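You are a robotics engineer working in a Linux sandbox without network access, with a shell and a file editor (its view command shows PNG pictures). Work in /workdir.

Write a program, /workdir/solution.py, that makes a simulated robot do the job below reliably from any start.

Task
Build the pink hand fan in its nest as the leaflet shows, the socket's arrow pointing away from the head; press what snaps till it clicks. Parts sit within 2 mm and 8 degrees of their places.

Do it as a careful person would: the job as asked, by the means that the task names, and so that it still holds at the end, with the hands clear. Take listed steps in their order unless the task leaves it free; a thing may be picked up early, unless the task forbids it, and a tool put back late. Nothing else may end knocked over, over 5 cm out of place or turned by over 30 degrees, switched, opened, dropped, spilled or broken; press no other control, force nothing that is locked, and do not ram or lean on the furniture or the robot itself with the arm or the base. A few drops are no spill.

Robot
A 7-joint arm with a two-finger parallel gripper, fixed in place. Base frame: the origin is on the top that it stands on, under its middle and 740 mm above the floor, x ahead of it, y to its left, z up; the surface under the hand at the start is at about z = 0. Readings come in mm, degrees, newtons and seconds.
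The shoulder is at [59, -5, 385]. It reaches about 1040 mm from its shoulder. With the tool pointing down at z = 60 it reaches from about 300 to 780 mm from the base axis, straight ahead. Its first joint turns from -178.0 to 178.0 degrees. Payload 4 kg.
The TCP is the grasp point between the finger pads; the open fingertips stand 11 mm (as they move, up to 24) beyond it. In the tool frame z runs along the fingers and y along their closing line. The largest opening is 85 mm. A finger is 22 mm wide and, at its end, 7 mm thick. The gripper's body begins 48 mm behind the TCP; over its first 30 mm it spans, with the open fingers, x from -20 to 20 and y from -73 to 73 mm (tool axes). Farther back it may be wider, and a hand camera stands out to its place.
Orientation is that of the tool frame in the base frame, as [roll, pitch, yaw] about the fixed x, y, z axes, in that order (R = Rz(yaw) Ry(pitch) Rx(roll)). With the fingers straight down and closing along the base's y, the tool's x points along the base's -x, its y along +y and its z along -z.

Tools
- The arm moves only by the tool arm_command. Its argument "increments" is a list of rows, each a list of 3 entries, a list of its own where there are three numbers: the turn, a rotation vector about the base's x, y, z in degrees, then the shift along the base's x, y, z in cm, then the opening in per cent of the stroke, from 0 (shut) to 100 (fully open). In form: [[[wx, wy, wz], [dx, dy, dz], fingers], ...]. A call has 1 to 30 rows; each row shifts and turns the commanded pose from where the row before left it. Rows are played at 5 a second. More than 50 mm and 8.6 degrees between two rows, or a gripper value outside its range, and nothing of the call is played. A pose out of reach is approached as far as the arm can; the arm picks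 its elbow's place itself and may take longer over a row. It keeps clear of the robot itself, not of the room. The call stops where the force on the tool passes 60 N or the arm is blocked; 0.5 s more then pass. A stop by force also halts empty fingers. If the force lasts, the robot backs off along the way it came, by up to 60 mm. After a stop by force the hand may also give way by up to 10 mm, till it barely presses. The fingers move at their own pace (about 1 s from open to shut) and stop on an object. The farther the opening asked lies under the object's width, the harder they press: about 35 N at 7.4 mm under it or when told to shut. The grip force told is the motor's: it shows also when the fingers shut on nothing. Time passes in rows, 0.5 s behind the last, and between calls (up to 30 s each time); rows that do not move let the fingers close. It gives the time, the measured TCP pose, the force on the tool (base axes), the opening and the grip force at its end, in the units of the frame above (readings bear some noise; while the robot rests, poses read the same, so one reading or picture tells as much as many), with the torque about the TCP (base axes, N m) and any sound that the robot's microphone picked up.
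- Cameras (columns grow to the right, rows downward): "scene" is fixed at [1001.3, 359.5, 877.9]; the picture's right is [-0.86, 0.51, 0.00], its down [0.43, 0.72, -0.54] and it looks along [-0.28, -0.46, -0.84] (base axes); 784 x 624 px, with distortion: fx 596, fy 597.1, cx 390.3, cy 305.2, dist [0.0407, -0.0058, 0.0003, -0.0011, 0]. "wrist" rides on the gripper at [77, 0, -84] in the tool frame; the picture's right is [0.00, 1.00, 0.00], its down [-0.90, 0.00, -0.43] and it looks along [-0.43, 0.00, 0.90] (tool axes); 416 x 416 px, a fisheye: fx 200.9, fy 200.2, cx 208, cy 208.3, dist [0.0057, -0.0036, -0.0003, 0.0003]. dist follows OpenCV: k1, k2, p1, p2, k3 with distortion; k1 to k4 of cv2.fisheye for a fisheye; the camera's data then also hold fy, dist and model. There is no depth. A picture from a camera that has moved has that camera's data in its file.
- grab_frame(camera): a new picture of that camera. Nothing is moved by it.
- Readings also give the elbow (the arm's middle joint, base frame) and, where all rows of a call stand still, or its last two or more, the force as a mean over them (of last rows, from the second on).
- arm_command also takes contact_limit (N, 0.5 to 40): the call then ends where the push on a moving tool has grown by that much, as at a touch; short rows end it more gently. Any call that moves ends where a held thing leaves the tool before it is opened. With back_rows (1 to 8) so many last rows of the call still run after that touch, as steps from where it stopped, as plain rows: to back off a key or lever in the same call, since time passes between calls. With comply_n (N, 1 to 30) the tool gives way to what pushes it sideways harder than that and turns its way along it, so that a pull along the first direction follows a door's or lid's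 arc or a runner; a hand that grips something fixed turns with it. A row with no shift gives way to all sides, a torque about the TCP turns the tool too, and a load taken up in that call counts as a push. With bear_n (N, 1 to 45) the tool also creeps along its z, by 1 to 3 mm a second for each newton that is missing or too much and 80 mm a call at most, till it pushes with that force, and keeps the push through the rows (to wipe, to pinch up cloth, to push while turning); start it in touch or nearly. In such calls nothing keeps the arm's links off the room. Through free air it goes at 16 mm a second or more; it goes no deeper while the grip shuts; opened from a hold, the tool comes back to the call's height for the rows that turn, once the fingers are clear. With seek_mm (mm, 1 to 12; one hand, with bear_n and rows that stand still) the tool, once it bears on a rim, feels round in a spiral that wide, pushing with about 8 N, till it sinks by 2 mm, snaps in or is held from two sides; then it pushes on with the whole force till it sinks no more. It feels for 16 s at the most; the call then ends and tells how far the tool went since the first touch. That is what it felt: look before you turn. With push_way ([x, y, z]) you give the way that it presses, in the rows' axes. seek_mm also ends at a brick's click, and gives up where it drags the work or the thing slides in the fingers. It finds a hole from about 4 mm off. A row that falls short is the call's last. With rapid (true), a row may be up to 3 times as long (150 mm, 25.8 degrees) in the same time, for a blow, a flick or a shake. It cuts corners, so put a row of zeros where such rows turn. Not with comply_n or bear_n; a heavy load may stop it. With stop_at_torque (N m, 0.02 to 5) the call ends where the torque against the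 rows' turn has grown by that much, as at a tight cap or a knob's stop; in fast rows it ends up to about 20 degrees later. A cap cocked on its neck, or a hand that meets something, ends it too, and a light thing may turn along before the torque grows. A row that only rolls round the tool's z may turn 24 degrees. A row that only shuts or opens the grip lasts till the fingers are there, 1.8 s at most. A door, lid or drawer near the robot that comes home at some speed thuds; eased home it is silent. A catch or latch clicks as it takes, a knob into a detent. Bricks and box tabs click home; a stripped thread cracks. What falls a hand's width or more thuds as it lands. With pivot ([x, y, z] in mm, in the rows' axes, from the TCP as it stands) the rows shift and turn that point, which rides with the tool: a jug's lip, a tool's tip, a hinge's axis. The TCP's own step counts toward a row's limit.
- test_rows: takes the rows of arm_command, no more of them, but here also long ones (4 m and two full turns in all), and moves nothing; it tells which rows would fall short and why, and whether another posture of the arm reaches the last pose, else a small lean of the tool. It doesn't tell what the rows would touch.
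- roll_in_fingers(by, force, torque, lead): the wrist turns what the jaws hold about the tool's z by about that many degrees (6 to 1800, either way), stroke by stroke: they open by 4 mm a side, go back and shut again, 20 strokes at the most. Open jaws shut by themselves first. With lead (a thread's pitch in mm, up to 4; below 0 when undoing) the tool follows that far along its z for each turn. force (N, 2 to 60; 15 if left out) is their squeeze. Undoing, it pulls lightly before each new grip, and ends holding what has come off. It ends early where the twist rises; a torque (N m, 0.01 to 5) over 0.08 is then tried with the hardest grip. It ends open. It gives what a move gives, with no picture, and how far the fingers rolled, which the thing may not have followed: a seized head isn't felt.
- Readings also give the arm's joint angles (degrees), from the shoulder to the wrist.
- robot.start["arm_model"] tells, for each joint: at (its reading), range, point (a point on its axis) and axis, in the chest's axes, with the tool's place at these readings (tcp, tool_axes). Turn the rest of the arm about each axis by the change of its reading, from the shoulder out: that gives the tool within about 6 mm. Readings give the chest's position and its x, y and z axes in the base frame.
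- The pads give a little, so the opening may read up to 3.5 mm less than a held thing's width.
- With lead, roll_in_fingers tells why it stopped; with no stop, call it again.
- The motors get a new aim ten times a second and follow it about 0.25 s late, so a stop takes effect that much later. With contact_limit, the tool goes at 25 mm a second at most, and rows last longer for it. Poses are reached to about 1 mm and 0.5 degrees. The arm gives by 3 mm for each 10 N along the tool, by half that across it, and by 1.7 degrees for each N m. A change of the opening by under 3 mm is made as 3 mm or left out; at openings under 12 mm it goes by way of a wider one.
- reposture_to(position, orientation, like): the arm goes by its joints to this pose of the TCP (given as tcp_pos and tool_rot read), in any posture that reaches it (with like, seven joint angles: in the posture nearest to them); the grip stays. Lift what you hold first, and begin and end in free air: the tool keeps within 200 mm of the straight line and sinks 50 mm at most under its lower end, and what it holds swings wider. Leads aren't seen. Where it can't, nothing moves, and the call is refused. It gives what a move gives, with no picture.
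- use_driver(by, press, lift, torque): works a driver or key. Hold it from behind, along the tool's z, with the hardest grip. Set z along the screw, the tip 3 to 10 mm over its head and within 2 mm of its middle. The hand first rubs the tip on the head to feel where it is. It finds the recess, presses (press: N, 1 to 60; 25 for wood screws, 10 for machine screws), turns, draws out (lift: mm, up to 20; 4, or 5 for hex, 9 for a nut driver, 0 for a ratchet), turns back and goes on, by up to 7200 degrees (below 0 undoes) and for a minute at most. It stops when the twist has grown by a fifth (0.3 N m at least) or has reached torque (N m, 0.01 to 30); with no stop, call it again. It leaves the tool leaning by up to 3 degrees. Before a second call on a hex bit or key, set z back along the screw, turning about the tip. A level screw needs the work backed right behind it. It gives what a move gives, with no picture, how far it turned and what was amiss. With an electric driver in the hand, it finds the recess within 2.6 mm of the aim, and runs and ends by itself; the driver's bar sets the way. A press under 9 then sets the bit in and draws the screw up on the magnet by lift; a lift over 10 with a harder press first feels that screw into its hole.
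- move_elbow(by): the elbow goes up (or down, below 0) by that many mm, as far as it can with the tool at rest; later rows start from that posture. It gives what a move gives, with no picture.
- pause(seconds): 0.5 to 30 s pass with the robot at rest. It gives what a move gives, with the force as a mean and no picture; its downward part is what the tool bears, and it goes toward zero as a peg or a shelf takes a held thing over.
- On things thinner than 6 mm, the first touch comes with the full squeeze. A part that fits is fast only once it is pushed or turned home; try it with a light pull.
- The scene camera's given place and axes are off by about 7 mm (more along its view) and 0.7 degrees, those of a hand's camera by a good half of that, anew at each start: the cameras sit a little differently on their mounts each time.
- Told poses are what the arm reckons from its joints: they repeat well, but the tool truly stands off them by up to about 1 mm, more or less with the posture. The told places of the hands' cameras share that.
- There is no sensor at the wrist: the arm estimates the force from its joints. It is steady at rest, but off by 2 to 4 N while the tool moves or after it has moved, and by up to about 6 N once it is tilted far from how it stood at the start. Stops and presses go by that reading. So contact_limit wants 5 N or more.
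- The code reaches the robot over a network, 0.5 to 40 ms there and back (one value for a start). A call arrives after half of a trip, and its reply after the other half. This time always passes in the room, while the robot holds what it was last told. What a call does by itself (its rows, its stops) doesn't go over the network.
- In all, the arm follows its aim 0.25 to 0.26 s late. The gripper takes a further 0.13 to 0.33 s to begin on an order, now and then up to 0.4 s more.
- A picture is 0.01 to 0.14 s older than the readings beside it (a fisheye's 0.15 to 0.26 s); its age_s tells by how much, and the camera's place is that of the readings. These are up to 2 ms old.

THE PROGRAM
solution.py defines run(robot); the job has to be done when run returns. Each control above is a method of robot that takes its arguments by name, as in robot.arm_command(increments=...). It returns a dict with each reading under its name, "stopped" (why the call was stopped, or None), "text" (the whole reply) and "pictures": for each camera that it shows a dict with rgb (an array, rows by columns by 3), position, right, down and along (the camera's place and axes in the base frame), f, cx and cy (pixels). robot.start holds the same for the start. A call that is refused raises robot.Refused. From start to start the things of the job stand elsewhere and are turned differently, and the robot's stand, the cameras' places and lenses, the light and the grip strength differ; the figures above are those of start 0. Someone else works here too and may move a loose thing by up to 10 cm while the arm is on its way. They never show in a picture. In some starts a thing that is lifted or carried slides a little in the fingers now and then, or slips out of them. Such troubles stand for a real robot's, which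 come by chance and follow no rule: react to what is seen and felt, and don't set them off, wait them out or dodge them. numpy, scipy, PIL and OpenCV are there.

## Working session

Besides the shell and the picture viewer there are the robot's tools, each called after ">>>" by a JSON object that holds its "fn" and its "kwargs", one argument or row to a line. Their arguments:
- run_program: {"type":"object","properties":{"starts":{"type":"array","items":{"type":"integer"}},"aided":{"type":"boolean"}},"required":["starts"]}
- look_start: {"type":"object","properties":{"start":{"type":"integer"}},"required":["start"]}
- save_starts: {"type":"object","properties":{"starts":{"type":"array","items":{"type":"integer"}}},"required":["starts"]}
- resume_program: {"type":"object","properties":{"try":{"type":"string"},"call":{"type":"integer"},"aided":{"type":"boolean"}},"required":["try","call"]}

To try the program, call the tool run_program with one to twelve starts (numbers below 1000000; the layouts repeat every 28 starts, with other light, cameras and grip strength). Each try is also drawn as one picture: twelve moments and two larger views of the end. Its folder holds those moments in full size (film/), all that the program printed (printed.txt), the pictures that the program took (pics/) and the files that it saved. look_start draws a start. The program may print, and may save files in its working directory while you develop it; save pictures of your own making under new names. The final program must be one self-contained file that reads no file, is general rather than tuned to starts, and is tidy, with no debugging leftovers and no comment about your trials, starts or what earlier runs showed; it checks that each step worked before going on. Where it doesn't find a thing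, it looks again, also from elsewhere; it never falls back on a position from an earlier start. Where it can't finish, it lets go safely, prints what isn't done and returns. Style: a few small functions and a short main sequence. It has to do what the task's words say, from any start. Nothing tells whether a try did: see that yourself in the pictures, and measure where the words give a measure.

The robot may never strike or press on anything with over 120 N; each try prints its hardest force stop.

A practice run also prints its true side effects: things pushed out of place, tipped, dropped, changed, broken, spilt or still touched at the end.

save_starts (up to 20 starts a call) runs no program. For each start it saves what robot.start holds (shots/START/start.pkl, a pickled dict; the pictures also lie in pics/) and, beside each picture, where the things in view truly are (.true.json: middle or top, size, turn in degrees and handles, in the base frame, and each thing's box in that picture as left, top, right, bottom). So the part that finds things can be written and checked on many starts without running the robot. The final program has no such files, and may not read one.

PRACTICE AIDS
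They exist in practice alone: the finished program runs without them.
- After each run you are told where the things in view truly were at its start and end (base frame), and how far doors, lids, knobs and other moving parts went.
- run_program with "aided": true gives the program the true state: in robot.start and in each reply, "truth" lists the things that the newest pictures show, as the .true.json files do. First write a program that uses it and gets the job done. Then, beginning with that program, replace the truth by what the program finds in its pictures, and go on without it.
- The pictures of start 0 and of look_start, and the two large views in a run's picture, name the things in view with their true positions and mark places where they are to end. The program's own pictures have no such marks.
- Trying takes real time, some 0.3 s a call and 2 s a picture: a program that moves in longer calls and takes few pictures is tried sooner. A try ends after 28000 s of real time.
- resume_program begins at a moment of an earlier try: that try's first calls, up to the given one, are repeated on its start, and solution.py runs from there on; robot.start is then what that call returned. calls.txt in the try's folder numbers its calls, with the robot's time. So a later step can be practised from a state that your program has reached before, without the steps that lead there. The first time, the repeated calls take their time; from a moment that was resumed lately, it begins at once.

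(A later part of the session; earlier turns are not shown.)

```bash
cd /workdir; ls runs | tail -30; for n in 148 144 150 157; do echo == $n; grep -E 'odd (dropped|nest|lies|truth|miss)' runs/057_start$n/log.txt | cut -c1-260 | head -50; done
```

```text
054_start142
054_start143
054_start144
054_start145
055_start131
055_start134
055_start138
055_start139
055_start142
055_start145
056_start146
056_start147
056_start148
056_start149
056_start150
056_start151
056_start152
056_start153
056_start154
056_start155
056_start156
056_start157
057_start144
057_start146
057_start148
057_start149
057_start150
057_start152
057_start155
057_start157
== 148
 132 odd miss the button cap could not be gripped.
 136 odd nest button cap 8
 136 odd truth button cap [-233.0 -11.00 10.00 0.00]
 156 odd dropped button cap 8.46
 156 odd miss x.
 160 odd nest button cap 29 [23.10 -0.79]
 160 odd lies [25.07 -0.47 23.00 35.75] [17.30 14.41] 39.50
 160 odd truth button cap [25.00 -1.00 45.00 119.0]
 193 odd miss the button cap was not in its place.
 197 odd nest button cap 11 [29.28 -13.30] [17.13 4.90]
 197 odd lies [31.98 -14.00 5.00 180.0] [19.00 16.02] 39.50
 197 odd truth button cap [36.00 -16.00 43.00 92.00]
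 201 odd miss the button cap could not be gripped.
 205 odd nest button cap 35
 205 odd truth button cap [35.00 -10.00 44.00 90.00]
== 144
  86 odd dropped battery cell 17.19
  86 odd miss x.
  90 odd nest battery cell 38
  90 odd truth battery cell [24.00 96.00 11.00 27.00]
 105 odd miss the battery cell was lost on its way.
 109 odd nest battery cell 41
 109 odd truth battery cell [23.00 99.00 11.00 11.00]
 181 odd dropped button cap 36.37
 181 odd miss x.
 185 odd nest button cap 32
 185 odd truth button cap [11.00 -91.00 7.00 118.0]
 208 odd miss the button cap was not in its place.
 212 odd nest button cap 41
 212 odd truth button cap [25.00 -2.00 44.00 93.00]
== 150
  71 odd dropped battery cell 7.72
  71 odd miss x.
  75 odd nest battery cell 53
  75 odd truth battery cell [-28.00 105.0 12.00 56.00]
 143 odd dropped button cap 35.68
 143 odd miss x.
 147 odd nest button cap 23
 147 odd truth button cap [-26.00 102.0 9.00 0.00]
 257 odd dropped front grille 39.94
 257 odd miss x.
 261 odd nest front grille 8
 261 odd truth front grille [164.0 24.00 16.00 8.00]
 303 odd dropped display cap 36.81
 303 odd miss x.
 307 odd nest display cap 14
 307 odd truth display cap [160.0 5.00 4.00 0.00]
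 317 odd miss the display cap could not be gripped.
 322 odd nest display cap 26
 322 odd truth display cap [160.0 -4.00 4.00 0.00]
 338 odd miss the display cap could not be gripped.
 342 odd nest display cap 5
 342 odd truth display cap [160.0 -4.00 4.00 0.00]
 348 odd miss the display cap could not be gripped.
 352 odd nest display cap 23
 352 odd truth display cap [160.0 -4.00 4.00 0.00]
== 157
  83 odd dropped battery cell 10.49
  83 odd miss x.
  87 odd nest battery cell 14
  87 odd truth battery cell [-1.00 80.00 9.00 153.0]
 167 odd dropped button cap 50.33
 167 odd miss x.
 171 odd nest button cap 11
 171 odd truth button cap [30.00 125.0 6.00 0.00]
 267 odd dropped front grille 12.87
 267 odd miss x.
 271 odd nest front grille 5 [144.6 52.66]
 271 odd lies [151.4 49.80 0.00 8.26] [44.30 58.99] 1.50
 271 odd truth front grille [161.0 48.00 12.00 172.0]
 288 odd miss the front grille could not be gripped.
 292 odd nest front grille 68
 292 odd truth front grille [80.00 125.0 4.00 180.0]
 334 odd dropped display cap 15.18
 334 odd miss x.
 338 odd nest display cap 47
 338 odd truth display cap [171.0 11.00 4.00 0.00]
 367 odd miss the display cap could not be gripped.
 371 odd nest display cap 26
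 371 odd truth display cap [171.0 11.00 4.00 0.00]
 396 odd miss the display cap could not be gripped.
 400 odd nest display cap 5
 400 odd truth display cap [171.0 11.00 4.00 0.00]
 427 odd miss the display cap could not be gripped.
 431 odd nest display cap 8
 431 odd truth display cap [171.0 11.00 4.00 0.00]
 450 odd miss the display cap was lost on its way.
 458 odd nest display cap 8
 458 odd truth display cap [69.00 118.0 4.00 0.00]
 516 odd dropped front ring 41.86
 516 odd miss x.
 520 odd nest front ring 8 [143.9 43.62]
 520 odd lies [147.6 50.21 0.00 67.50] [32.49 39.34] 1.50
 520 odd truth front ring [148.0 26.00 16.00 22.00]
```

```bash
cd /workdir; sed -n 1,560p dev/main.py
```

```text
"""Builds the hand fan in its nest, in the order of the leaflet.

Lengths are in mm, angles in degrees. A part's own frame has its origin under its middle, x towards
the fan's head and z up; the nest's frame is that of the seated handle shell, at table height.
A pose of a thing is [x, y, z, yaw]. A pose of the hand is [x, y, z, yaw, lean], taken at the TCP:
yaw is the side on which the camera rides, and a positive lean lowers the camera.
"""
from dataclasses import dataclass, replace
from functools import partial
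from itertools import product

import cv2
import numpy as np
from scipy.optimize import least_squares
from scipy.spatial.transform import Rotation as Rot

SHOULDER = np.array([60.0, 0.0, 385.0])
WRIST_TO_TCP = 309.5
WRIST_RANGE = (252.0, 724.0)   # distances from shoulder to wrist at which the arm works well
STROKE = 85.0
CAMERA_AHEAD = 77.0            # from the TCP along the tool's x
TRAY_FLOOR, TRAY_RIM = 4.0, 14.0
HIGH_Z = 370.0                 # TCP height at which the hand passes over the leaflet
LOOK_Z = 90.0                  # TCP height at which open fingertips clear the whole fan
LOOSE_TOP = 38.0               # height of the nest's cradle and of the loose parts, but for the housing
HEAD_X = 96.5                  # from the middle of the shell to the axis of the head


class Failed(Exception):
    """A step did not work."""


class Missed(Failed):
    """A try did not work, but another may."""


class Lost(Missed):
    """The part has left the hand."""


# ---------------------------------------------------------------- shapes and parts

def disc(r, x=0.0):
    a = np.linspace(0, 2 * np.pi, 48, endpoint=False)
    return np.stack([x + r * np.cos(a), r * np.sin(a)], 1)


def box(length, width, x=0.0, y=0.0, r=0.0):
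    a = np.radians(np.linspace(0, 90, 7) + 90 * np.arange(4)[:, None])
    corners = np.array([[1, 1], [-1, 1], [-1, -1], [1, -1]]) * [length / 2 - r, width / 2 - r]
    return (corners[:, None] + r * np.stack([np.cos(a), np.sin(a)], -1)).reshape(-1, 2) + [x, y]


def edge(shape, top, foot=None, hole=False, where=None):
    """Points on a wall's outline as rows of x, y, normal x, normal y, top z and foot z."""
    ring = np.vstack([shape, shape[:1]])
    run = np.r_[0, np.cumsum(np.linalg.norm(np.diff(ring, axis=0), axis=1))]
    n = int(np.clip(run[-1] / 1.5, 32, 160))

    def at(s):
        return np.stack([np.interp(s, run, c) for c in ring.T], 1)

    s = (np.arange(n) + 0.5) * run[-1] / n
    along = at(s + 0.6) - at(s - 0.6)
    size = np.linalg.norm(along, axis=1)
    normal = along[:, ::-1] / size[:, None] * ([-1, 1] if hole else [1, -1])
    rows = np.column_stack([at(s), normal, np.full(n, top), np.full(n, top if foot is None else foot)])
    return rows[(size > 1.17) & (True if where is None else where(*at(s).T))]


def roller_edge(length, r):
    """The outline of a cylinder that lies along x."""
    rows = edge(box(length, 2 * r), r)
    rows[:, 4:] += np.sqrt(np.maximum(r * r - rows[:, 1:2] ** 2, 0))
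    return rows


@dataclass(eq=False)
class Part:
    name: str
    patches: list           # how it looks from above: (outline, height, colours), the first being its body
    edges: list             # outlines for the fine fit
    width: float = 0.0      # between the fingers
    grip: float = 0.0       # height of the fingertips when it is held for fitting
    low: float = 0.0        # the lowest that the fingertips may go beside it
    seat: tuple = ()        # x and z of its origin in the nest
    height: float = 0.0
    period: int = 0         # it looks the same after this turn; 0 if it is round
    marks: tuple = ()       # bright points that show which way it faces
    around: str = 'tray navy table'
    snaps: bool = False
    firm: bool = False      # it sits firmly enough in the fingers to be pushed home with them
    slide: float = 0.0      # the way that it sinks by itself, where the fingers can't follow
    room: float = 12.0      # how much wider than it the fingers come down on it
    spare: float = 4.0      # how far the fingers may open at its seat
    lean: int = 0           # the most that the hand may lean while fitting it
    turns: tuple = (0,)     # the yaws of the hand against the part with which it may be fitted
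    askew: int = 15         # the most that the fingers may stand askew when they only fetch it
    ledge: bool = False     # the fingertips are set down on it, at the height of the grip
    feel: tuple = ()        # the gap and the height at which the fingertips rest on it, unless shut on its top
    setback: float = 0.0    # how far behind it the hand stands to look at it
    fallen: bool = False    # this is no more than the rough outline of a part that lies anyhow
    host: 'Part' = None     # the part in which it is seated, unless that is the nest

    @property
    def faces(self):
        """Whether it matters which way it is turned."""
        return bool(self.period or self.marks)

    @property
    def flat(self):
        return self.height < radius(self)

    @property
    def size(self):
        return max(2 * radius(self), self.height)

    @property
    def thickness(self):
        return min(self.width, self.height)

    @property
    def long(self):
        return radius(self) > 31

    @property
    def colour(self):
        return self.patches[0][2].split()[0]


HANDLE = box(120, 40, r=6)
ROUND = dict(turns=range(-90, 91, 5), askew=90, setback=CAMERA_AHEAD)
NEST = Part('nest', [(box(220, 90, 31.5), 12, 'grey'), (box(130, 54), 12, 'black')],
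            [edge(box(220.3, 90.6, 31.5), 8, where=lambda x, y: x > -55),
             edge(disc(28.6, HEAD_X), 19.5, 8, hole=True),
             edge(box(200, 53.6), 25, 8, where=lambda x, y: abs(x) < 33)], period=360)
SHELL = Part('handle shell', [(HANDLE, 13, 'pink')],
             [edge(HANDLE, 13, where=lambda x, y: abs(y) > 10)],
             width=40, grip=3, low=1.5, feel=(31, 13), seat=(0, 25), height=13, period=360, lean=20, spare=10,
             marks=[(x, s * y, 12) for x, y in ((-36, 14.5), (9, 16.5)) for s in (-1, 1)])
BLOCK = Part('socket block', [(box(8, 20), 19, 'navy'), (box(6, 9), 19, None)],
             [edge(box(8, 20), 19, 1.5), edge(np.array([[2.9, -4.3], [2.9, 4.3], [-3.6, 0]]), 19)],
             width=20, grip=13.5, low=3, host=SHELL, seat=(-53.3, 26.5), height=19, period=360,
             around='tray table', marks=[(2.3, -2.5, 19), (2.3, 2.5, 19)])
CELL = Part('battery cell', [(box(65, 18), 9, 'teal')], [roller_edge(65, 9)],
            width=17.7, grip=4.5, low=4, host=SHELL, seat=(-13.5, 26.3), height=18, period=180, slide=7.8, setback=45,
            around='tray navy table black')
CLIP = Part('cell clip', [(box(14, 24), 15, 'black')], [edge(box(14, 24), 14.5, 12)],
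            width=24, grip=8.5, low=3, host=SHELL, seat=(-13.6, 32.5), height=15, period=180, snaps=True, firm=True)
BOARD = Part('switch board', [(box(23, 31), 1.6, 'green table brass'), (box(13, 13), 8, 'grey brass')],
             [edge(box(23, 31), 1.2, -0.5), edge(box(12, 12), 6.8)],
             width=12, grip=3.6, low=3, host=SHELL, seat=(34.2, 34.3), height=11, period=180, feel=(16, 4.2))
BUTTON = Part('button cap', [(disc(6), 9.5, 'pink')], [edge(disc(5.5), 9.5, -0.5)],
              width=11.7, grip=4, low=2, host=SHELL, seat=(34.2, 41.5), height=11, snaps=True, firm=True,
              turns=range(-90, 91, 5), askew=90)
HOUSING = Part('head housing', [(disc(27.9), 54, 'pink'), (disc(17), 54, None)],
               [edge(disc(24), 50, hole=True), edge(disc(10.6), 28),
                edge(box(40, 15.2, -30), 37.5, where=lambda x, y: abs(x + 37) < 3)],
               width=55, grip=41, low=39.5, feel=(46, 54), seat=(HEAD_X, 8), height=54, lean=12, spare=10,
               turns=(-90, 90), askew=90, setback=CAMERA_AHEAD,
               marks=[(x, y, 37.5) for x in (-44, -41, -38) for y in np.arange(-8, 8.5)])
MOTOR = Part('motor', [(disc(7.7), 22, 'grey pink'), (disc(3), 22, None)], [edge(disc(7.5), 22)],
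             width=15.8, grip=14.5, low=8, host=HOUSING, seat=(HEAD_X, 25.7), height=29, slide=5.3, spare=1.7,
             **ROUND)
IMPELLER = Part('impeller', [(disc(21), 9, 'grey black'), (disc(9), 9, 'grey')], [edge(disc(6.1), 17)],
                width=13.5, grip=8.5, low=9.5, ledge=True, host=HOUSING, seat=(HEAD_X, 40), height=17,
                snaps=True, firm=True, **ROUND)
GRILLE = Part('front grille', [(disc(26), 4, 'pink grey'), (disc(22), 4, 'tray navy table grey black'),
                               (disc(15), 4, None), (disc(12.4), 8, 'pink')],
              [edge(disc(23), 4, hole=True), edge(disc(12.4), 8)],
              width=24.2, grip=4, low=4.5, ledge=True, feel=(16, 8), host=HOUSING, seat=(HEAD_X, 58), height=8,
              spare=7, **ROUND)
CAP = Part('display cap', [(disc(12), 7, 'black')], [edge(disc(12), 7, 4)],
           width=23.8, grip=3.5, low=2, host=GRILLE, seat=(HEAD_X, 61), height=8, snaps=True, spare=7, **ROUND)
RING = Part('front ring', [(disc(29.5), 9, 'grey'), (disc(23), 9, 'tray navy table black')], [edge(disc(28.1), 10)],
            width=56.8, grip=6.5, low=6.5, feel=(46, 10), host=HOUSING, seat=(HEAD_X, 58.5), height=10,
            snaps=True, spare=10, **ROUND)
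COVER = Part('handle cover', [(HANDLE, 16, 'pink')],
             [edge(box(116, 38.7, 1, r=6), 16, where=lambda x, y: x < 50), edge(disc(6.5, 34.2), 16, hole=True)],
             width=40, grip=8, low=6.5, host=SHELL, seat=(0, 33), height=18, period=360, lean=12,
             snaps=True, firm=True, spare=10, marks=[(-34.2, 0, 18)])
STEPS = [SHELL, BLOCK, CELL, CLIP, BOARD, BUTTON, HOUSING, MOTOR, IMPELLER, GRILLE, CAP, RING, COVER]

TABLE = np.array([60.0, 85.0, 77.0])
PINKNESS = np.array([1.0, -0.85, 0.0])
COLOURS = {
    'table': [TABLE, (40, 60, 55), (80, 108, 98)],
    'tray': [(48, 114, 182), (75, 135, 205), (105, 155, 220), (28, 85, 140)],
    'pink': [(245, 190, 192), (200, 150, 153), (120, 85, 87), (128, 100, 118), (60, 38, 41), (225, 205, 208)],
    'navy': [(42, 72, 128), (20, 43, 90), (62, 90, 150)],
    'teal': [(45, 160, 152), (25, 125, 118)],
    'green': [(55, 110, 65), (34, 78, 47)],
    'black': [(64, 66, 69), (36, 37, 39)],
    'grey': [(145, 149, 157), (102, 109, 123), (122, 128, 126), (215, 220, 222)],
    'brass': [(215, 180, 70), (150, 130, 80)],
}


def wrap(angle, period=360):
    return (angle + period / 2) % period - period / 2


def turned(points, yaw):
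    """Points turned about the z axis."""
    points = np.array(points, float)
    c, s = np.cos(np.radians(yaw)), np.sin(np.radians(yaw))
    points[..., :2] = points[..., :2] @ [[c, s], [-s, c]]
    return points


def placed(points, pose):
    return turned(points, pose[3]) + pose[:3]


def apart(a, b):
    """The distance as seen from above."""
    return np.linalg.norm(np.asarray(a)[..., :2] - np.asarray(b)[..., :2], axis=-1)


def after(part):
    return STEPS[STEPS.index(part) + 1:]


def radius(part):
    return np.linalg.norm(part.patches[0][0], axis=1).max()


def hand_rotation(yaw, lean):
    return Rot.from_euler('xyz', [180, lean, yaw], degrees=True)


def tip_length(gap):
    """How far the fingertips stand beyond the TCP."""
    return np.interp(gap, [12.5, 26, 42.2, 53, 64.4, 75, 85], [23.8, 23.6, 21.9, 20.1, 17.5, 14.5, 10.8])


# ---------------------------------------------------------------- seeing

def colour_features(rgb):
    r, g, b = np.log(np.moveaxis(np.asarray(rgb, np.float32), -1, 0) + 12)
    return np.stack([r - g, 1.3 * (b - g), 0.45 * g], -1)


PALETTE = colour_features([c for shades in COLOURS.values() for c in shades])
PALETTE_NAMES = np.array([name for name, shades in COLOURS.items() for _ in shades])


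def white_balance(rgb):
    """Gains that bring the green table top to its known colour."""
    pixels = cv2.blur(rgb, (3, 3)).reshape(-1, 3).astype(float)
    r, g, b = pixels.T
    return TABLE / np.median(pixels[(g > 1.15 * r) & (g < 2 * r) & (g > 0.98 * b) & (g < 1.5 * b) & (g > 25)], 0)


class View:
    """A picture, the camera that took it and, for the wrist camera, the hand that is in its way."""

    def __init__(self, picture, reading=None, mount=np.zeros(6), gains=None):
        self.picture, self.reading = picture, reading
        self.gains = white_balance(picture['rgb']) if gains is None else gains
        self.rgb = (picture['rgb'] * self.gains).astype(np.float32)
        self.given = Rot.from_matrix(np.array([picture[k] for k in ('right', 'down', 'along')], float).T)
        self.remount(mount)

    def remount(self, mount):
        """Corrects the camera's place by a turn and a shift in its own axes."""
        self.origin = self.picture['position'] + self.given.apply(mount[3:])
        self.axes = (self.given * Rot.from_rotvec(mount[:3], degrees=True)).as_matrix()

    def project(self, points):
        x, y, z = np.moveaxis((points - self.origin) @ self.axes, -1, 0)
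        p, k = self.picture, self.picture['dist']
        if p['model'] == 'fisheye':
            r = np.hypot(x, y) + 1e-9
            t = np.arctan2(r, z)
            scale = t * np.polyval([*k[3::-1], 1], t * t) / r
        else:
            z = np.maximum(z, 0.7 * np.hypot(x, y))
            scale = np.polyval([k[1], k[0], 1], (x * x + y * y) / z ** 2) / z
        return np.stack([p['cx'] + p['f'] * x * scale, p['cy'] + p['fy'] * y * scale], -1)

    def shows(self, points):
        """Which points are in the picture and not behind the fingers."""
        h, w = self.rgb.shape[:2]
        off = self.project(points) - [w / 2, h / 2]
        if self.reading is None:
            return np.all(abs(off) < [w / 2 - 2, h / 2 - 2], -1)
        seen = np.linalg.norm(off, axis=-1) < w / 2 - 4
        tool = Rot.from_euler('xyz', self.reading['tool_rot'], degrees=True).as_matrix()
        eye, ray = (self.origin - self.reading['tcp_pos']) @ tool, (points - self.origin) @ tool
        gap = self.reading['finger_gap']
        for face in (11, -11):
            share = (face - eye[0]) / np.minimum(ray[..., 0], -1e-6)
            _, y, z = np.moveaxis(eye + np.minimum(share, 1)[..., None] * ray, -1, 0)
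            seen &= (share > 1) | (z > tip_length(gap) + 3) | ((abs(y) < gap / 2 - 2) & (z > -30))
        return seen

    def sample(self, pixels):
        pixels = pixels.astype(np.float32)
        return cv2.remap(self.rgb, pixels[..., 0], pixels[..., 1], cv2.INTER_CUBIC).clip(0)

    def colours(self, points):
        """The names of the colours at a grid of points."""
        rgb = self.sample(self.project(points))
        nearest = np.argmax(colour_features(rgb) @ PALETTE.T - 0.5 * (PALETTE ** 2).sum(1), -1)
        names = np.where((rgb / self.gains).min(-1) > 200, 'glare', PALETTE_NAMES[nearest])
        return np.where(self.shows(points), names, '')


def coloured(names, colours):
    """Which of the named colours are among those wanted. Glare may be either of the pale ones."""
    return np.isin(names, colours.split() + ['glare'] * ('pink' in colours or 'grey' in colours))


def grid(centre, z, half, step):
    a = np.arange(-int(half / step), int(half / step) + 1) * step
    return np.stack(np.broadcast_arrays(centre[0] + a, centre[1] + a[:, None], z), -1)


def stencil(part, yaw, slant, half, step):
    """Masks of a part from above, each with the colours that belong there.

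    What lies 1 mm under the top of its body is seen shifted by slant.
    """
    top = part.patches[0][1]

    def fill(shape, heights, grow):
        points = np.vstack([turned(shape, yaw) + (top - z) * slant for z in heights])
        mask = np.zeros((2 * half + 1,) * 2, np.uint8)
        cv2.fillConvexPoly(mask, cv2.convexHull(np.int32((points / step + half) * 16)), 1, shift=4)
        kernel = cv2.getStructuringElement(cv2.MORPH_ELLIPSE, (2 * abs(grow) + 1,) * 2)
        return (cv2.dilate if grow > 0 else cv2.erode)(mask, kernel) > 0

    body = part.patches[0][0]
    masks = [(fill(body, (0, top), 4) & ~fill(body, (0, top), 1), part.around)]
    for shape, z, colours in part.patches:
        masks = [(mask & ~fill(shape, [z], 0), names) for mask, names in masks] + [(fill(shape, [z], -1), colours)]
    return [(np.float32(mask / max(mask.sum(), 1)), colours) for mask, colours in masks if colours]


def match(view, part, centre, spread, step=1.0):
    """The likeliest pose of an upright part within spread of centre, and its score from 0 to 1."""
    top = part.patches[0][1]
    slant = (view.origin[:2] - centre[:2]) / view.origin[2]
    half = int((radius(part) + top * np.linalg.norm(slant)) / step) + 6
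    points = grid(centre, TRAY_FLOOR + top, spread + half * step, step)
    names = view.colours(points)
    maps = {colours: np.float32(coloured(names, colours)) for _, colours in stencil(part, 0, slant, half, step)}
    best = 0.0, None
    for yaw in range(0, max(part.period, 1), 6 if half * step > 45 else 10):
        score = cv2.blur(np.prod([cv2.matchTemplate(maps[colours], mask, cv2.TM_CCORR)
                                  for mask, colours in stencil(part, yaw, slant, half, step)], 0), (3, 3))
        i, j = np.unravel_index(score.argmax(), score.shape)
        if score[i, j] > best[0]:
            best = score[i, j], np.array([*points[i + half, j + half, :2], 0, yaw])
    return best


def floor_height(view, part, pose):
    """The height of what a part lies on: a tray, the cell's dark rest or the table."""
    rim = edge(*part.patches[0][:2])
    names = view.colours(placed(np.column_stack([rim[:, :2] + 5 * rim[:, 2:4], rim[:, 4]]), pose)[None])
    if coloured(names, 'tray navy').mean() > 0.4:
        return TRAY_FLOOR
    return 3.0 if part is CELL and (names == 'black').mean() > 0.2 else 0.0


def edge_points(view, rows, pose):
    """The outline as this view sees it: a wall that faces the camera ends at its foot."""
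    points = placed(rows[:, [0, 1, 4]], pose)
    normals = turned(rows[:, 2:4], pose[3])
    facing = ((view.origin - points)[:, :2] * normals).sum(1) > 0
    points[facing, 2] = pose[2] + rows[facing, 5]
    return points, np.column_stack([normals, 0 * facing])


def measure_edge(view, rows, pose, reach):
    """Finds an outline within reach pixels: its points in the part's frame, the pixels and their normals."""
    points, normals = edge_points(view, rows, pose)
    seen = view.shows(points) & view.shows(points + 2 * normals)
    if seen.sum() < 3:
        return np.zeros((0, 3)), np.zeros((0, 2)), np.zeros((0, 2))
    points, normals = points[seen], normals[seen]
    pixels = view.project(points)
    along = view.project(points + 0.1 * turned(normals, 90)) - pixels
    along /= np.linalg.norm(along, axis=1, keepdims=True)
    across = turned(along, 90)
    offsets = np.arange(-reach - 1.5, reach + 1.6, 0.25)
    lines = pixels[:, None] + offsets[:, None] * across[:, None]
    profiles = sum(view.sample(lines + k * along[:, None]) ** 1.5 for k in (-1, 0, 1))
    contrast = np.median(profiles[:, offsets < -1].mean(1) - profiles[:, offsets > 1].mean(1), 0)
    slope = (profiles[:, :-6] - profiles[:, 6:]) @ contrast
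    offsets = offsets[3:-3]
    i = np.argmax((slope * np.exp(-0.5 * (offsets / (reach + 1)) ** 2))[:, 1:-1], 1) + 1
    before, peak, after = (slope[np.arange(len(i)), i + k] for k in (-1, 0, 1))
    shift = offsets[i] + 0.25 * np.clip(0.5 * (before - after) / np.minimum(before - 2 * peak + after, -1e-6), -2, 2)
    good = (peak > 0.2 * np.median(abs(peak))) & (abs(shift) < reach + 0.3)
    own = turned(points - pose[:3], -pose[3])
    return own[good], (pixels + shift[:, None] * across)[good], across[good]


def refine(views, part, pose, free=(0, 1, 3), mount=None, reaches=(5, 3, 2, 1.5)):
    """Fits a part's edges in the views, and the camera's mount too if one is given.

    Returns the pose, the mount and the share of the edges that was found where it belongs.
    """
    pose, free = np.array(pose, float), list(free)
    extra = 0 if mount is None else 6

    def unpack(d):
        moved = pose.copy()
        moved[free] += d[:len(free)]
        if extra:
            for view in views:
                view.remount(mount + d[-6:])
        return moved

    def misfit(d):
        moved = unpack(d)
        return np.concatenate([((view.project(placed(own, moved)) - pixels) * across).sum(1) - d[len(free)]
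                               for view, (own, pixels, across) in found] + [0.05 * d[:len(free) + 1]]
                              + ([(mount + d[-6:]) * [1, 1, 1, .1, .1, .1]] if extra else []))

    for reach in reaches:
        found = [(view, measure_edge(view, rows, pose, reach)) for view in views for rows in part.edges]
        fit = least_squares(misfit, np.zeros(len(free) + 1 + extra), loss='cauchy', f_scale=reach / 5)
        pose = unpack(fit.x)
        mount = mount + fit.x[-6:] if extra else None
    count = sum(len(own) for _, (own, _, _) in found)
    shown = sum(view.shows(edge_points(view, rows, pose)[0]).sum() for view in views for rows in part.edges)
    return pose, mount, (abs(fit.fun[:count]) < 0.7).sum() / max(shown, 10)


def mark_colour(view, part, pose):
    """The mean colour at the places of the part's marks."""
    return view.sample(view.project(placed([part.marks], pose)))[0].mean(0)


def has_hole(view, pose):
    """Tells the cover from the shell, which has the same outline."""
    red = view.sample(view.project(placed([[[34, 0, 15], [-34, 0, 15]]], pose)))[0, :, 0]
    return red.min() < 0.45 * red.max()


def ends_right(view, part, pose):
    """Whether the end of a long part that is nearer to the camera is where it should be."""
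    (length, width), top = part.patches[0][0].max(0), part.patches[0][1]
    side = np.sign(turned(view.origin - pose[:3], -pose[3])[0])
    bands = [list(product(side * (length + by + np.arange(-1, 2)), np.linspace(-0.6, 0.6, 7) * width, [top]))
             for by in (-6, 7)]
    inside, outside = coloured(view.colours(placed(bands, pose)), part.colour).mean(1)
    note('ends', part.name, inside, outside)
    return inside > 0.3 and outside < 0.7


def locate(view, part, centre, spread, yaw, step=1.0):
    """How well an upright loose part shows near centre, from 0 to 1, and its exact pose.

    Of the yaws at which the part looks the same, it takes the one nearest yaw.
    """
    score, pose = match(view, part, centre, spread, step)
    if score < 0.4:
        return 0.0, pose
    pose[2:] = floor_height(view, part, pose), pose[3] if part.period else yaw
    if part is HOUSING:
        pose = refine([view], part, pose, (0, 1), reaches=(3, 3, 2))[0]
        pose[3] = max(range(360), key=lambda turn: mark_colour(view, part, [*pose[:3], turn]) @ PINKNESS)
    fits = [refine([view], part, pose + [0, 0, 0, turn], (0, 1, 3) if part.faces else (0, 1),
                   reaches=(5 if part.period else 3, 3, 2, 2, 1.5)) for turn in (0, 180)[:1 + (part.period == 360)]]
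    pose, _, share = max(fits, key=lambda fit: fit[2] * mark_colour(view, part, fit[0])[0]) if part.marks else fits[0]
    pose[3] = yaw + wrap(pose[3] - yaw, part.period or 360)
    if part in (SHELL, COVER) and has_hole(view, pose) != (part is COVER):
        return 0.0, pose
    return score * share, pose


def candidates(views, part, need):
    """The likeliest poses of an upright part in overview pictures."""
    found = [locate(view, part, view.origin[:2] + offset, 62, 0, 1.25)
             for view, offset in product(views, product((-120, 0, 120), repeat=2))]
    best = []
    for quality, pose in sorted(found, key=lambda f: -f[0]):
        if quality > need and all(apart(pose, other) > 15 for other in best):
            note('candidate', part.name, quality, pose)
            best.append(pose)
    return best[:3]


def silhouette(view, part, pose, z):
    """Points round what an upright part hides, in this view, of the level z."""
    rays = placed([[*point, h] for point in part.patches[0][0] for h in (0, part.height)], pose) - view.origin
    return view.origin + rays * (z - view.origin[2]) / rays[:, 2:]


def outlines(mask, part, points):
    """The outlines of the patches of a mask over a grid of points that have about the size of a part."""
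    mask = cv2.morphologyEx(mask, cv2.MORPH_OPEN, np.ones((2, 2)), anchor=(1, 1))
    mask = cv2.morphologyEx(mask, cv2.MORPH_CLOSE, np.ones((2 * int(part.size / 10) + 1,) * 2))
    for blob in cv2.findContours(mask, cv2.RETR_EXTERNAL, cv2.CHAIN_APPROX_SIMPLE)[0]:
        width, length = sorted(cv2.minAreaRect(blob)[1])
        if 0.6 * part.size < length < 1.5 * part.size + (20 if part is HOUSING else 2) and width > 0.6 * part.thickness:
            yield points[0, 0, :2] - 1 + cv2.convexHull(blob)[:, 0]


def lumps(view, part, centre, spread, nest, known):
    """The outlines of the patches with a part's colour and about its size, but for the nest and known parts."""
    points = grid(centre, 2 + part.thickness / 2, spread + part.size, 1)
    names = view.colours(points)
    on_nest = np.all(abs(turned(points - nest[:3], -nest[3])[..., :2] - [31.5, 0]) < [113, 48], -1)
    own = np.uint8(coloured(names, part.colour) & ~(on_nest & coloured(names, 'grey')))
    for other, pose in known:
        hull = cv2.convexHull(np.int32((silhouette(view, other, pose, points[0, 0, 2]) - points[0, 0])[:, :2].round()))
        cv2.polylines(cv2.fillConvexPoly(own, hull, 0), [hull], True, 0, 4)
    return outlines(own, part, points)


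def changed(old, new, points):
    """At which points of a grid two views from the same place differ by more than a shift of a millimetre."""
    was, now = (colour_features(cv2.blur(view.sample(view.project(points)), (3, 3))) for view in (old, new))
    return np.linalg.norm(now - now.clip(cv2.erode(was, None), cv2.dilate(was, None)), axis=-1) > 0.07


def newcomers(pairs, part, nest):
    """The height at which pairs of views agree best on what has changed round the nest, and its outlines there."""
    options = []
    for z in range(5, 75, 3):
        points = grid(placed([31.5, 0, 0], nest), z, 135, 1)
        near = abs(turned(points - nest[:3], -nest[3])[..., 1]) < 45 + min(part.size, 35)
        one, other = (changed(old, new, points) & near for old, new in pairs)
        options.append(((one & other).sum() / ((one | other).sum() + 1), z, np.uint8(one & other), points))
    _, z, mask, points = max(options, key=lambda option: option[0])
    return z, sorted(outlines(mask, part, points), key=lambda outline: -cv2.contourArea(np.float32(outline)))


def footprints(pose, width, gaps):
    """Points under both fingers, at those distances from the sides of a part."""
    return placed(list(product((-13, -6, 0, 6, 13), np.outer((-1, 1), width / 2 + np.array(gaps)).ravel(), [8])), pose)


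def finger_room(view, part, pose, width):
    """How much of the ground under both fingers is bare, with no tray's rim in their way, from 0 to 1."""
    names = view.colours(footprints(pose, width, (4, 9, 15))[None])
    shares = np.mean(names == 'table'), np.mean(names == 'tray')
    return sum(shares) if part.thickness / 2 - 10 > TRAY_RIM else max(shares)


def rough_shape(part, outline, room, liked, liking):
    """A box round an outline and its pose, turned near the liked yaw so that the fingers have room at its sides."""
    options, area = [], cv2.contourArea(np.float32(outline))
    for yaw, aside in product(liked + np.arange(-90, 90, 7.5), (0, -4, 4, -8, 8)):
        own = turned(outline, -yaw)
        length, width = np.ptp(own, axis=0)
        pose = np.array([*turned((own.min(0) + own.max(0)) / 2 + [aside, 0], yaw), 0, yaw])
        narrow = np.clip(np.log(length / width), -0.6, 0.6) * (-1 if part.flat and not part.period else 1)
        cost = 0.01 * abs(aside) + liking * abs(yaw - liked) + 0.4 * length * width / area + (width > 72)
        options.append((room(pose, width) + 0.25 * narrow - cost, length, width, pose))
    _, length, width, pose = max(options, key=lambda option: option[0])
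    grip = max(part.thickness / 2 - 10, 1.5)
    return replace(part, patches=[(box(length, width), part.thickness, part.colour)], width=width, grip=grip, low=grip,
                   height=max(length, part.height), period=180, askew=15, ledge=False, setback=CAMERA_AHEAD,
```

```bash
cd /workdir; sed -n 560,900p dev/main.py
```

```text
                   height=max(length, part.height), period=180, askew=15, ledge=False, setback=CAMERA_AHEAD,
                   fallen=True), pose


def find_trays(view):
    """The middles of the blue trays."""
    points = grid((400, 0), TRAY_FLOOR, 750, 4)
    blue = cv2.morphologyEx(np.uint8(view.colours(points) == 'tray'), cv2.MORPH_OPEN, np.ones((3, 3)))
    blobs = cv2.findContours(blue, cv2.RETR_EXTERNAL, cv2.CHAIN_APPROX_SIMPLE)[0]
    boxes = [cv2.minAreaRect(blob) for blob in blobs if 20000 < 16 * cv2.contourArea(blob) < 80000]
    return [points[0, 0, :2] + 4 * np.array(middle) for middle, size, _ in boxes if 4 * max(size) < 310]


# ---------------------------------------------------------------- moving

def bearing(point):
    return np.degrees(np.arctan2(point[1] - SHOULDER[1], point[0] - SHOULDER[0]))


def reachable(pose, margin=0, shifts=0):
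    """Whether the arm reaches a hand pose, or that pose with each of the shifts."""
    wrist = shifts + pose[:3] - hand_rotation(*pose[3:]).apply([0, 0, WRIST_TO_TCP])
    distance = np.linalg.norm(wrist - SHOULDER, axis=-1)
    return (WRIST_RANGE[0] + margin < distance) & (distance < WRIST_RANGE[1] - margin)


def within_reach(pose, margin=0):
    """The nearest hand pose on the same bearing that the arm reaches."""
    pose = np.array(pose, float)
    step = turned([-5 if np.linalg.norm(pose[:2]) > 500 else 5, 0], bearing(pose))
    for _ in range(60):
        if not reachable(pose, margin):
            pose[:2] += step
    return pose


def hand_at(tip, yaw, lean, gap):
    """The hand's pose that puts the middle of the fingertips at tip."""
    return np.array([*(tip - hand_rotation(yaw, lean).apply([0, 0, tip_length(gap)])), yaw, lean])


def raised(pose, by=0.0, to=None):
    return np.array([*pose[:2], pose[2] + by if to is None else to, *pose[3:]])


def hand_for(pose, hold):
    """The hand's pose that puts a part at pose; hold is the hand's pose in the part's frame."""
    return np.array([*placed(hold[:3], pose), pose[3] + hold[3], hold[4]])


def stance(part, poses, turns, most_lean, setback=0.0):
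    """The least leaning hold with which the hand reaches a part at all those poses, or None."""
    def twist(turn):
        return max(abs(wrap(pose[3] + turn - bearing(pose))) for pose in poses)

    def cost(option):
        askew = abs(wrap(option[0], 180)) * (2.5 if part.period else 0.02)
        return abs(option[1]) + askew + 40 * (abs(option[0]) > 90) + 0.002 * twist(option[0])

    turns = [turn + half for turn in turns for half in (0, 180) if twist(turn + half) <= 175]
    for turn, lean in sorted(product(turns, range(-most_lean, most_lean + 1, 2)), key=cost):
        height = max(part.grip, part.low + 11 * abs(np.sin(np.radians(lean)))) if lean else part.grip
        hold = hand_at(turned([-setback, 0, height], turn), turn, lean, part.width)
        if all(reachable(raised(hand_for(pose, hold), up)) for pose in poses for up in (0, 100)):
            return hold


def any_stance(part, pose, setback=0.0):
    hold = stance(part, [pose], range(-part.askew, part.askew + 1, 5), 32, setback)
    if hold is None:
        raise Failed(f'the {part.name} is out of reach')
    return hold


class Arm:
    """Moves the hand through poses. It keeps track of what the arm was last told, as rows are relative."""

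    def __init__(self, robot):
        self.robot, self.reading = robot, robot.start
        self.gap = robot.start['finger_gap']
        self.mount, self.gains, self.home, self.clicked = np.zeros(6), None, None, False
        self.resync()

    @property
    def tcp(self):
        return np.array(self.reading['tcp_pos'], float)

    @property
    def rotation(self):
        return Rot.from_euler('xyz', self.reading['tool_rot'], degrees=True)

    @property
    def tip(self):
        return self.tcp + self.rotation.apply([0, 0, tip_length(self.reading['finger_gap'])])

    def resync(self):
        self.aim, self.aim_rotation, self.moves = self.tcp, self.rotation, 1
        _, lean, yaw = self.reading['tool_rot']
        wrist = bearing(self.tcp) + self.reading['joint angles'][6]
        self.pose = np.array([*self.tcp, wrist + wrap(yaw - wrist), lean])

    def rows_to(self, goal, step):
        goal = np.array(goal, float)
        goal[3] = bearing(goal) + wrap(goal[3] - bearing(goal))
        way = goal - self.pose
        count = int(np.ceil(max(np.linalg.norm(way[:3]) / step, np.linalg.norm(way[3:]) / 7.5, 1)))
        for pose in np.linspace(self.pose, goal, count + 1)[1:]:
            rotation = hand_rotation(*pose[3:])
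            turn, shift = (rotation * self.aim_rotation.inv()).as_rotvec(degrees=True), (pose[:3] - self.aim) / 10
            split = int(max(np.linalg.norm(turn) / 8.5, np.linalg.norm(shift) / 4.9)) + 1
            yield from [[(turn / split).tolist(), (shift / split).tolist(), self.opening]] * split
            self.aim, self.aim_rotation = pose[:3], rotation
        self.pose = goal

    @property
    def opening(self):
        return float(np.clip(100 * self.gap / STROKE, 0, 100))

    def move(self, *path, step=40.0, rest=0, **options):
        """Plays a path of hand poses and finger gaps. Returns False if it was stopped on the way."""
        rows, still = [], [[0, 0, 0], [0, 0, 0]]
        for item in path:
            if np.ndim(item):
                rows += self.rows_to(item, step)
            else:
                self.gap = item
                rows.append(still + [self.opening])
        rows += [still + [self.opening]] * rest
        for i in range(0, len(rows), 30):
            self.reading = self.robot.arm_command(increments=rows[i:i + 30], **options)
            self.clicked |= 'snap' in self.reading['text'].partition('heard')[2]
            if self.reading['stopped'] or 'out of reach' in self.reading['text']:
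                self.resync()
                return False
        if not options and any(np.ndim(item) for item in path):
            self.moves = min(self.moves + 1, 6)
            self.aim = self.aim + (self.tcp - self.aim) / self.moves
            slip = (self.rotation * self.aim_rotation.inv()).as_rotvec()
            self.aim_rotation = Rot.from_rotvec(slip / self.moves) * self.aim_rotation
        return True

    def travel(self, goal, height=LOOK_Z, gap=None, step=40, rest=3):
        """Goes up, across at that height or more, and down to goal."""
        height = max(height, goal[2], self.pose[2])
        path = [raised(self.pose, to=height)] if height > self.pose[2] + 2 else []
        path += [] if gap is None else [gap]
        path += [within_reach(raised(goal, to=height))] + ([goal] if goal[2] < height else [])
        return self.move(*path, step=step, rest=rest)

    def touch(self, goal, force=7, beyond=0.0):
        """Goes slowly to goal and on beyond it till it meets that force.

        Beyond the goal it aims a little inwards, as the arm gives outwards under a load.
        """
        end = goal + beyond * np.array([*turned([-0.2, 0], bearing(goal)), -1, 0, 0])
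        self.move(goal, end, step=4, contact_limit=force)

    def push(self, force):
        """Pushes down on what the hand touches."""
        self.touch(self.pose, force, 0.8 * force + 6)

    def seek(self, force):
        """Feels round for the seat with what the hand holds, and pushes it in."""
        self.move(rest=3, bear_n=force, seek_mm=3, push_way=[0, 0, -1])
        self.resync()

    def swing_to(self, point):
        """Goes high above a point, with little twisting of the wrist."""
        self.move(within_reach(raised(self.pose, to=max(HIGH_Z, self.pose[2]))))
        twist = np.clip(self.pose[3] - bearing(self.pose), -165, 165)
        self.move(within_reach([*point[:2], HIGH_Z, bearing(point) + twist, 0], margin=30))

    def unwind(self):
        """Takes the posture with the elbow up and the wrist least twisted, high above its home."""
        self.swing_to(self.home)
        yaw, turn = self.home[3], bearing(self.tcp)
        self.reading = self.robot.reposture_to(position=self.tcp.tolist(), orientation=[180, 0, wrap(yaw)],
                                               like=[turn, 40, 0, 80, 0, 60, wrap(yaw - turn)])
        self.resync()

    def look(self):
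        view = View(self.robot.grab_frame(camera='wrist')['pictures']['wrist'], self.reading, self.mount, self.gains)
        self.gains = view.gains
        return view

    def look_at(self, point, yaw, z=LOOK_Z, lean=0, setback=CAMERA_AHEAD):
        """A picture with open fingers from above point, or from as near to there as the arm gets."""
        goal = within_reach([*(point[:2] - turned([setback, 0], yaw)), z, yaw, lean])
        flipped = abs(self.reading['joint angles'][4]) > 100
        if flipped or not self.travel(goal, gap=STROKE):
            note('odd unwind', flipped)
            self.unwind()
            if not self.travel(goal, gap=STROKE):
                raise Failed('the hand did not get to where it should look from')
        return self.look()


# ---------------------------------------------------------------- the job

class Builder:
    def __init__(self, robot):
        self.robot, self.arm = robot, Arm(robot)
        self.nest, self.trays, self.built = None, [], []
        self.stock = {}     # for each part, where it seemed to lie before the work began
        self.frames = {}    # for each host, the nest's frame as it follows from how the host sits
        self.lie = 0.0      # the yaw of the last part found
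        self.hint = None    # where the present part was last known to be
        self.upsets = 0     # how many tries with it have failed since it fell or was rolled over, the fall included
        self.empty = []     # where the fingers have shut on nothing since it was last held
        self.bench = None   # the free place on which it is rolled over
        self.rolls = 0
        self.level = 0.0    # the error in the heights that the hand feels

    def find_nest(self):
        """Finds the trays and, roughly, the nest between them. Ends with the hand high above it."""
        arm, picture = self.arm, self.robot.start['pictures']['scene']
        for place in ((380, 0), (380, -200), (380, 200), None):
            scene = View(picture)
            self.trays = find_trays(scene)
            if len(self.trays) == 2:
                score, pose = match(scene, NEST, np.mean(self.trays, 0), 250, 3)
                note('nest', self.trays, score, pose)
                if score > 0.4:
                    arm.home = pose
                    arm.unwind()
                    return pose
            if place:
                arm.swing_to(place)
                picture = self.robot.grab_frame(camera='scene')['pictures']['scene']
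        raise Failed('the nest and its trays were not found')

    def calibrate(self, pose):
        """Measures the nest from several sides, and with it how the wrist camera sits on its mount."""
        arm, views = self.arm, []
        for x, turn, z, lean in ((70, 0, 135, 0), (130, 0, 90, 0), (70, -70, 90, 0), (90, 45, 90, 0), (90, 0, 90, 20)):
            yaw = pose[3] + turn * np.sign(wrap(pose[3] - bearing(pose)))
            views.append(arm.look_at(placed([x, 0, 0], pose), yaw, z, lean))
            if len(views) == 1:
                pose = refine(views, NEST, match(views[0], NEST, pose, 40, 1.5)[1], (0, 1, 2, 3), reaches=(10, 6, 3))[0]
                pose[2] = 0
        self.nest, arm.mount, share = refine(views, NEST, pose, mount=arm.mount, reaches=(12, 8, 5, 3, 2, 1.5))
        note('calibrated', self.nest, arm.mount, share)
        if share < 0.5:
            raise Failed('the nest could not be measured')
        self.lie = self.nest[3]

    def survey(self, z=150, turn=0):
        """Overview pictures of the trays and the nest."""
        places = sorted([*self.trays, self.nest[:2]], key=lambda p: -turned(p, -self.nest[3])[0])
        yaw = self.nest[3] - turn * np.sign(wrap(self.nest[3] - bearing(self.nest)))
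        return [self.arm.look_at(place, yaw, z, setback=65) for place in places]

    def take_stock(self):
        views = self.survey()
        self.stock = {part: candidates(views, part, 0.42)[:1] for part in STEPS}

    def others(self, view, part):
        """The parts that are built or still to come, with their poses as this view shows them or else as known."""
        known = [(other, self.seat(other)) for other in self.built]
        for other in after(part):
            for earlier in self.stock[other]:
                quality, pose = locate(view, other, earlier, 50, 0, 1.25)
                known.append((other, pose if quality > 0.45 else earlier))
        return known

    def mistaken(self, view, part, pose, quality=0.0):
        """Whether what lies at pose is rather one of the later parts."""
        return any(locate(view, other, pose, 8, 0)[0] > max(quality, 0.52) for other in after(part))

    def off_fan(self, pose):
        return apart(pose, placed(np.linspace([-45, 0, 0], [HEAD_X, 0, 0]), self.nest)).min() > 30

    def strays(self, view, part, centre, spread):
        """What may be a fallen part, the nearest first: lumps on open ground, away from the fan."""
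        room, found = partial(finger_room, view, part), []
        for outline in lumps(view, part, centre, spread, self.nest, self.others(view, part)):
            shape, pose = rough_shape(part, outline, room, self.lie, 0.0015 * min(self.upsets, 3))
            if (apart(pose, centre) < spread and self.off_fan(pose) and room(pose, shape.width) > 0.55
                    and not self.mistaken(view, part, pose)):
                found.append((shape, raised(pose, floor_height(view, shape, pose))))
        return sorted(found, key=lambda f: apart(f[1], centre))

    def relief(self, points):
        """The height of the nest, or of what is built in it, under points."""
        x, y = turned(points[:, :2] - self.nest[:2], -self.nest[3]).T
        r, cradle = np.hypot(x - HEAD_X, y), (abs(x) < 65) & (abs(y) < 27)
        return np.select([(r < 28) & (HOUSING in self.built), cradle & (abs(x) > 33),
                          cradle & (abs(y) < 20) & (SHELL in self.built), cradle, abs(r - 30) < 2,
                          (abs(x - 31.5) < 110) & (abs(y) < 45)], [62, LOOSE_TOP, LOOSE_TOP, 25, 19.5, 8])

    def nest_views(self):
        return [self.arm.look_at(placed([x, 0, 0], self.nest), self.nest[3], 130) for x in (10, 90)]

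    def on_nest(self, part, before):
        """The rough shape and the pose of a part that has come to lie on the nest since those views, or None."""
        z, found = newcomers(list(zip(before, self.nest_views())), part, self.nest)
        found = [outline for outline in found if self.relief(outline).any()]
        note('odd nest', part.name, z, *[turned(o.mean(0) - self.nest[:2], -self.nest[3]) for o in found])
        if not found:
            return None

        def lowest(pose, width):
            return max(z - 8, self.relief(footprints(pose, width, (0, 4, 8, 11))).max() + 1.5)

        shape, pose = rough_shape(part, found[0], lambda *place: -lowest(*place) / 12, self.lie,
                                  0.0015 * min(self.upsets, 3))
        pose[2] = max(z - part.size / 2, 0)
        shape.grip = shape.low = lowest(pose, shape.width) - pose[2]
        shape.height, shape.room = 75 - pose[2], 7
        note('odd lies', turned(pose - self.nest, -self.nest[3]), 2 * shape.patches[0][0].max(0), shape.grip + pose[2])
        return shape, pose

    def room_behind(self, pose):
        """How far the hand may stand behind a pose. It stays over the trays, as a wall may stand beyond them."""
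        return turned(pose[:2] - np.array(self.trays), -self.nest[3])[:, 0].max() + 90

    def inspect(self, part, guess, need):
        """Looks closely where a part should be. Returns the shape in which it lies and its pose, or None."""
        shape = part
        for _ in range(3):
            guess = np.array([*guess[:2], TRAY_FLOOR, self.lie + wrap(guess[3] - self.lie, 180) * bool(part.period)])
            setback = np.clip(self.room_behind(guess), 0, shape.setback)
            try:
                turn, lean = any_stance(part, guess, setback)[3:]
                view = self.arm.look_at(guess, guess[3] + turn, LOOK_Z + 10 * (part is HOUSING), lean,
                                        setback - 24 * np.sin(np.radians(lean)))
            except Failed as trouble:
                note('odd', trouble)
                return None
            quality, pose = locate(view, part, guess, 35, self.lie)
            note('fit', part.name, quality, pose)
            upright = (quality > need and self.off_fan(pose) and all(apart(pose, place) > 6 for place in self.empty)
                       and not (self.upsets and self.mistaken(view, part, pose, quality)))
            found = [(part, pose)] if upright and self.upsets < 4 else []
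            sure = upright and quality > 0.45 and (part is not BLOCK or mark_colour(view, part, pose)[0] > 130)
            if self.upsets > sure:
                found = self.strays(view, part, guess, 45 if found else 75) + found
                note('odd strays', part.name, *[np.r_[p, 2 * s.patches[0][0].max(0)] for s, p in found])
            if not found:
                return None
            shape, pose = found[0]
```

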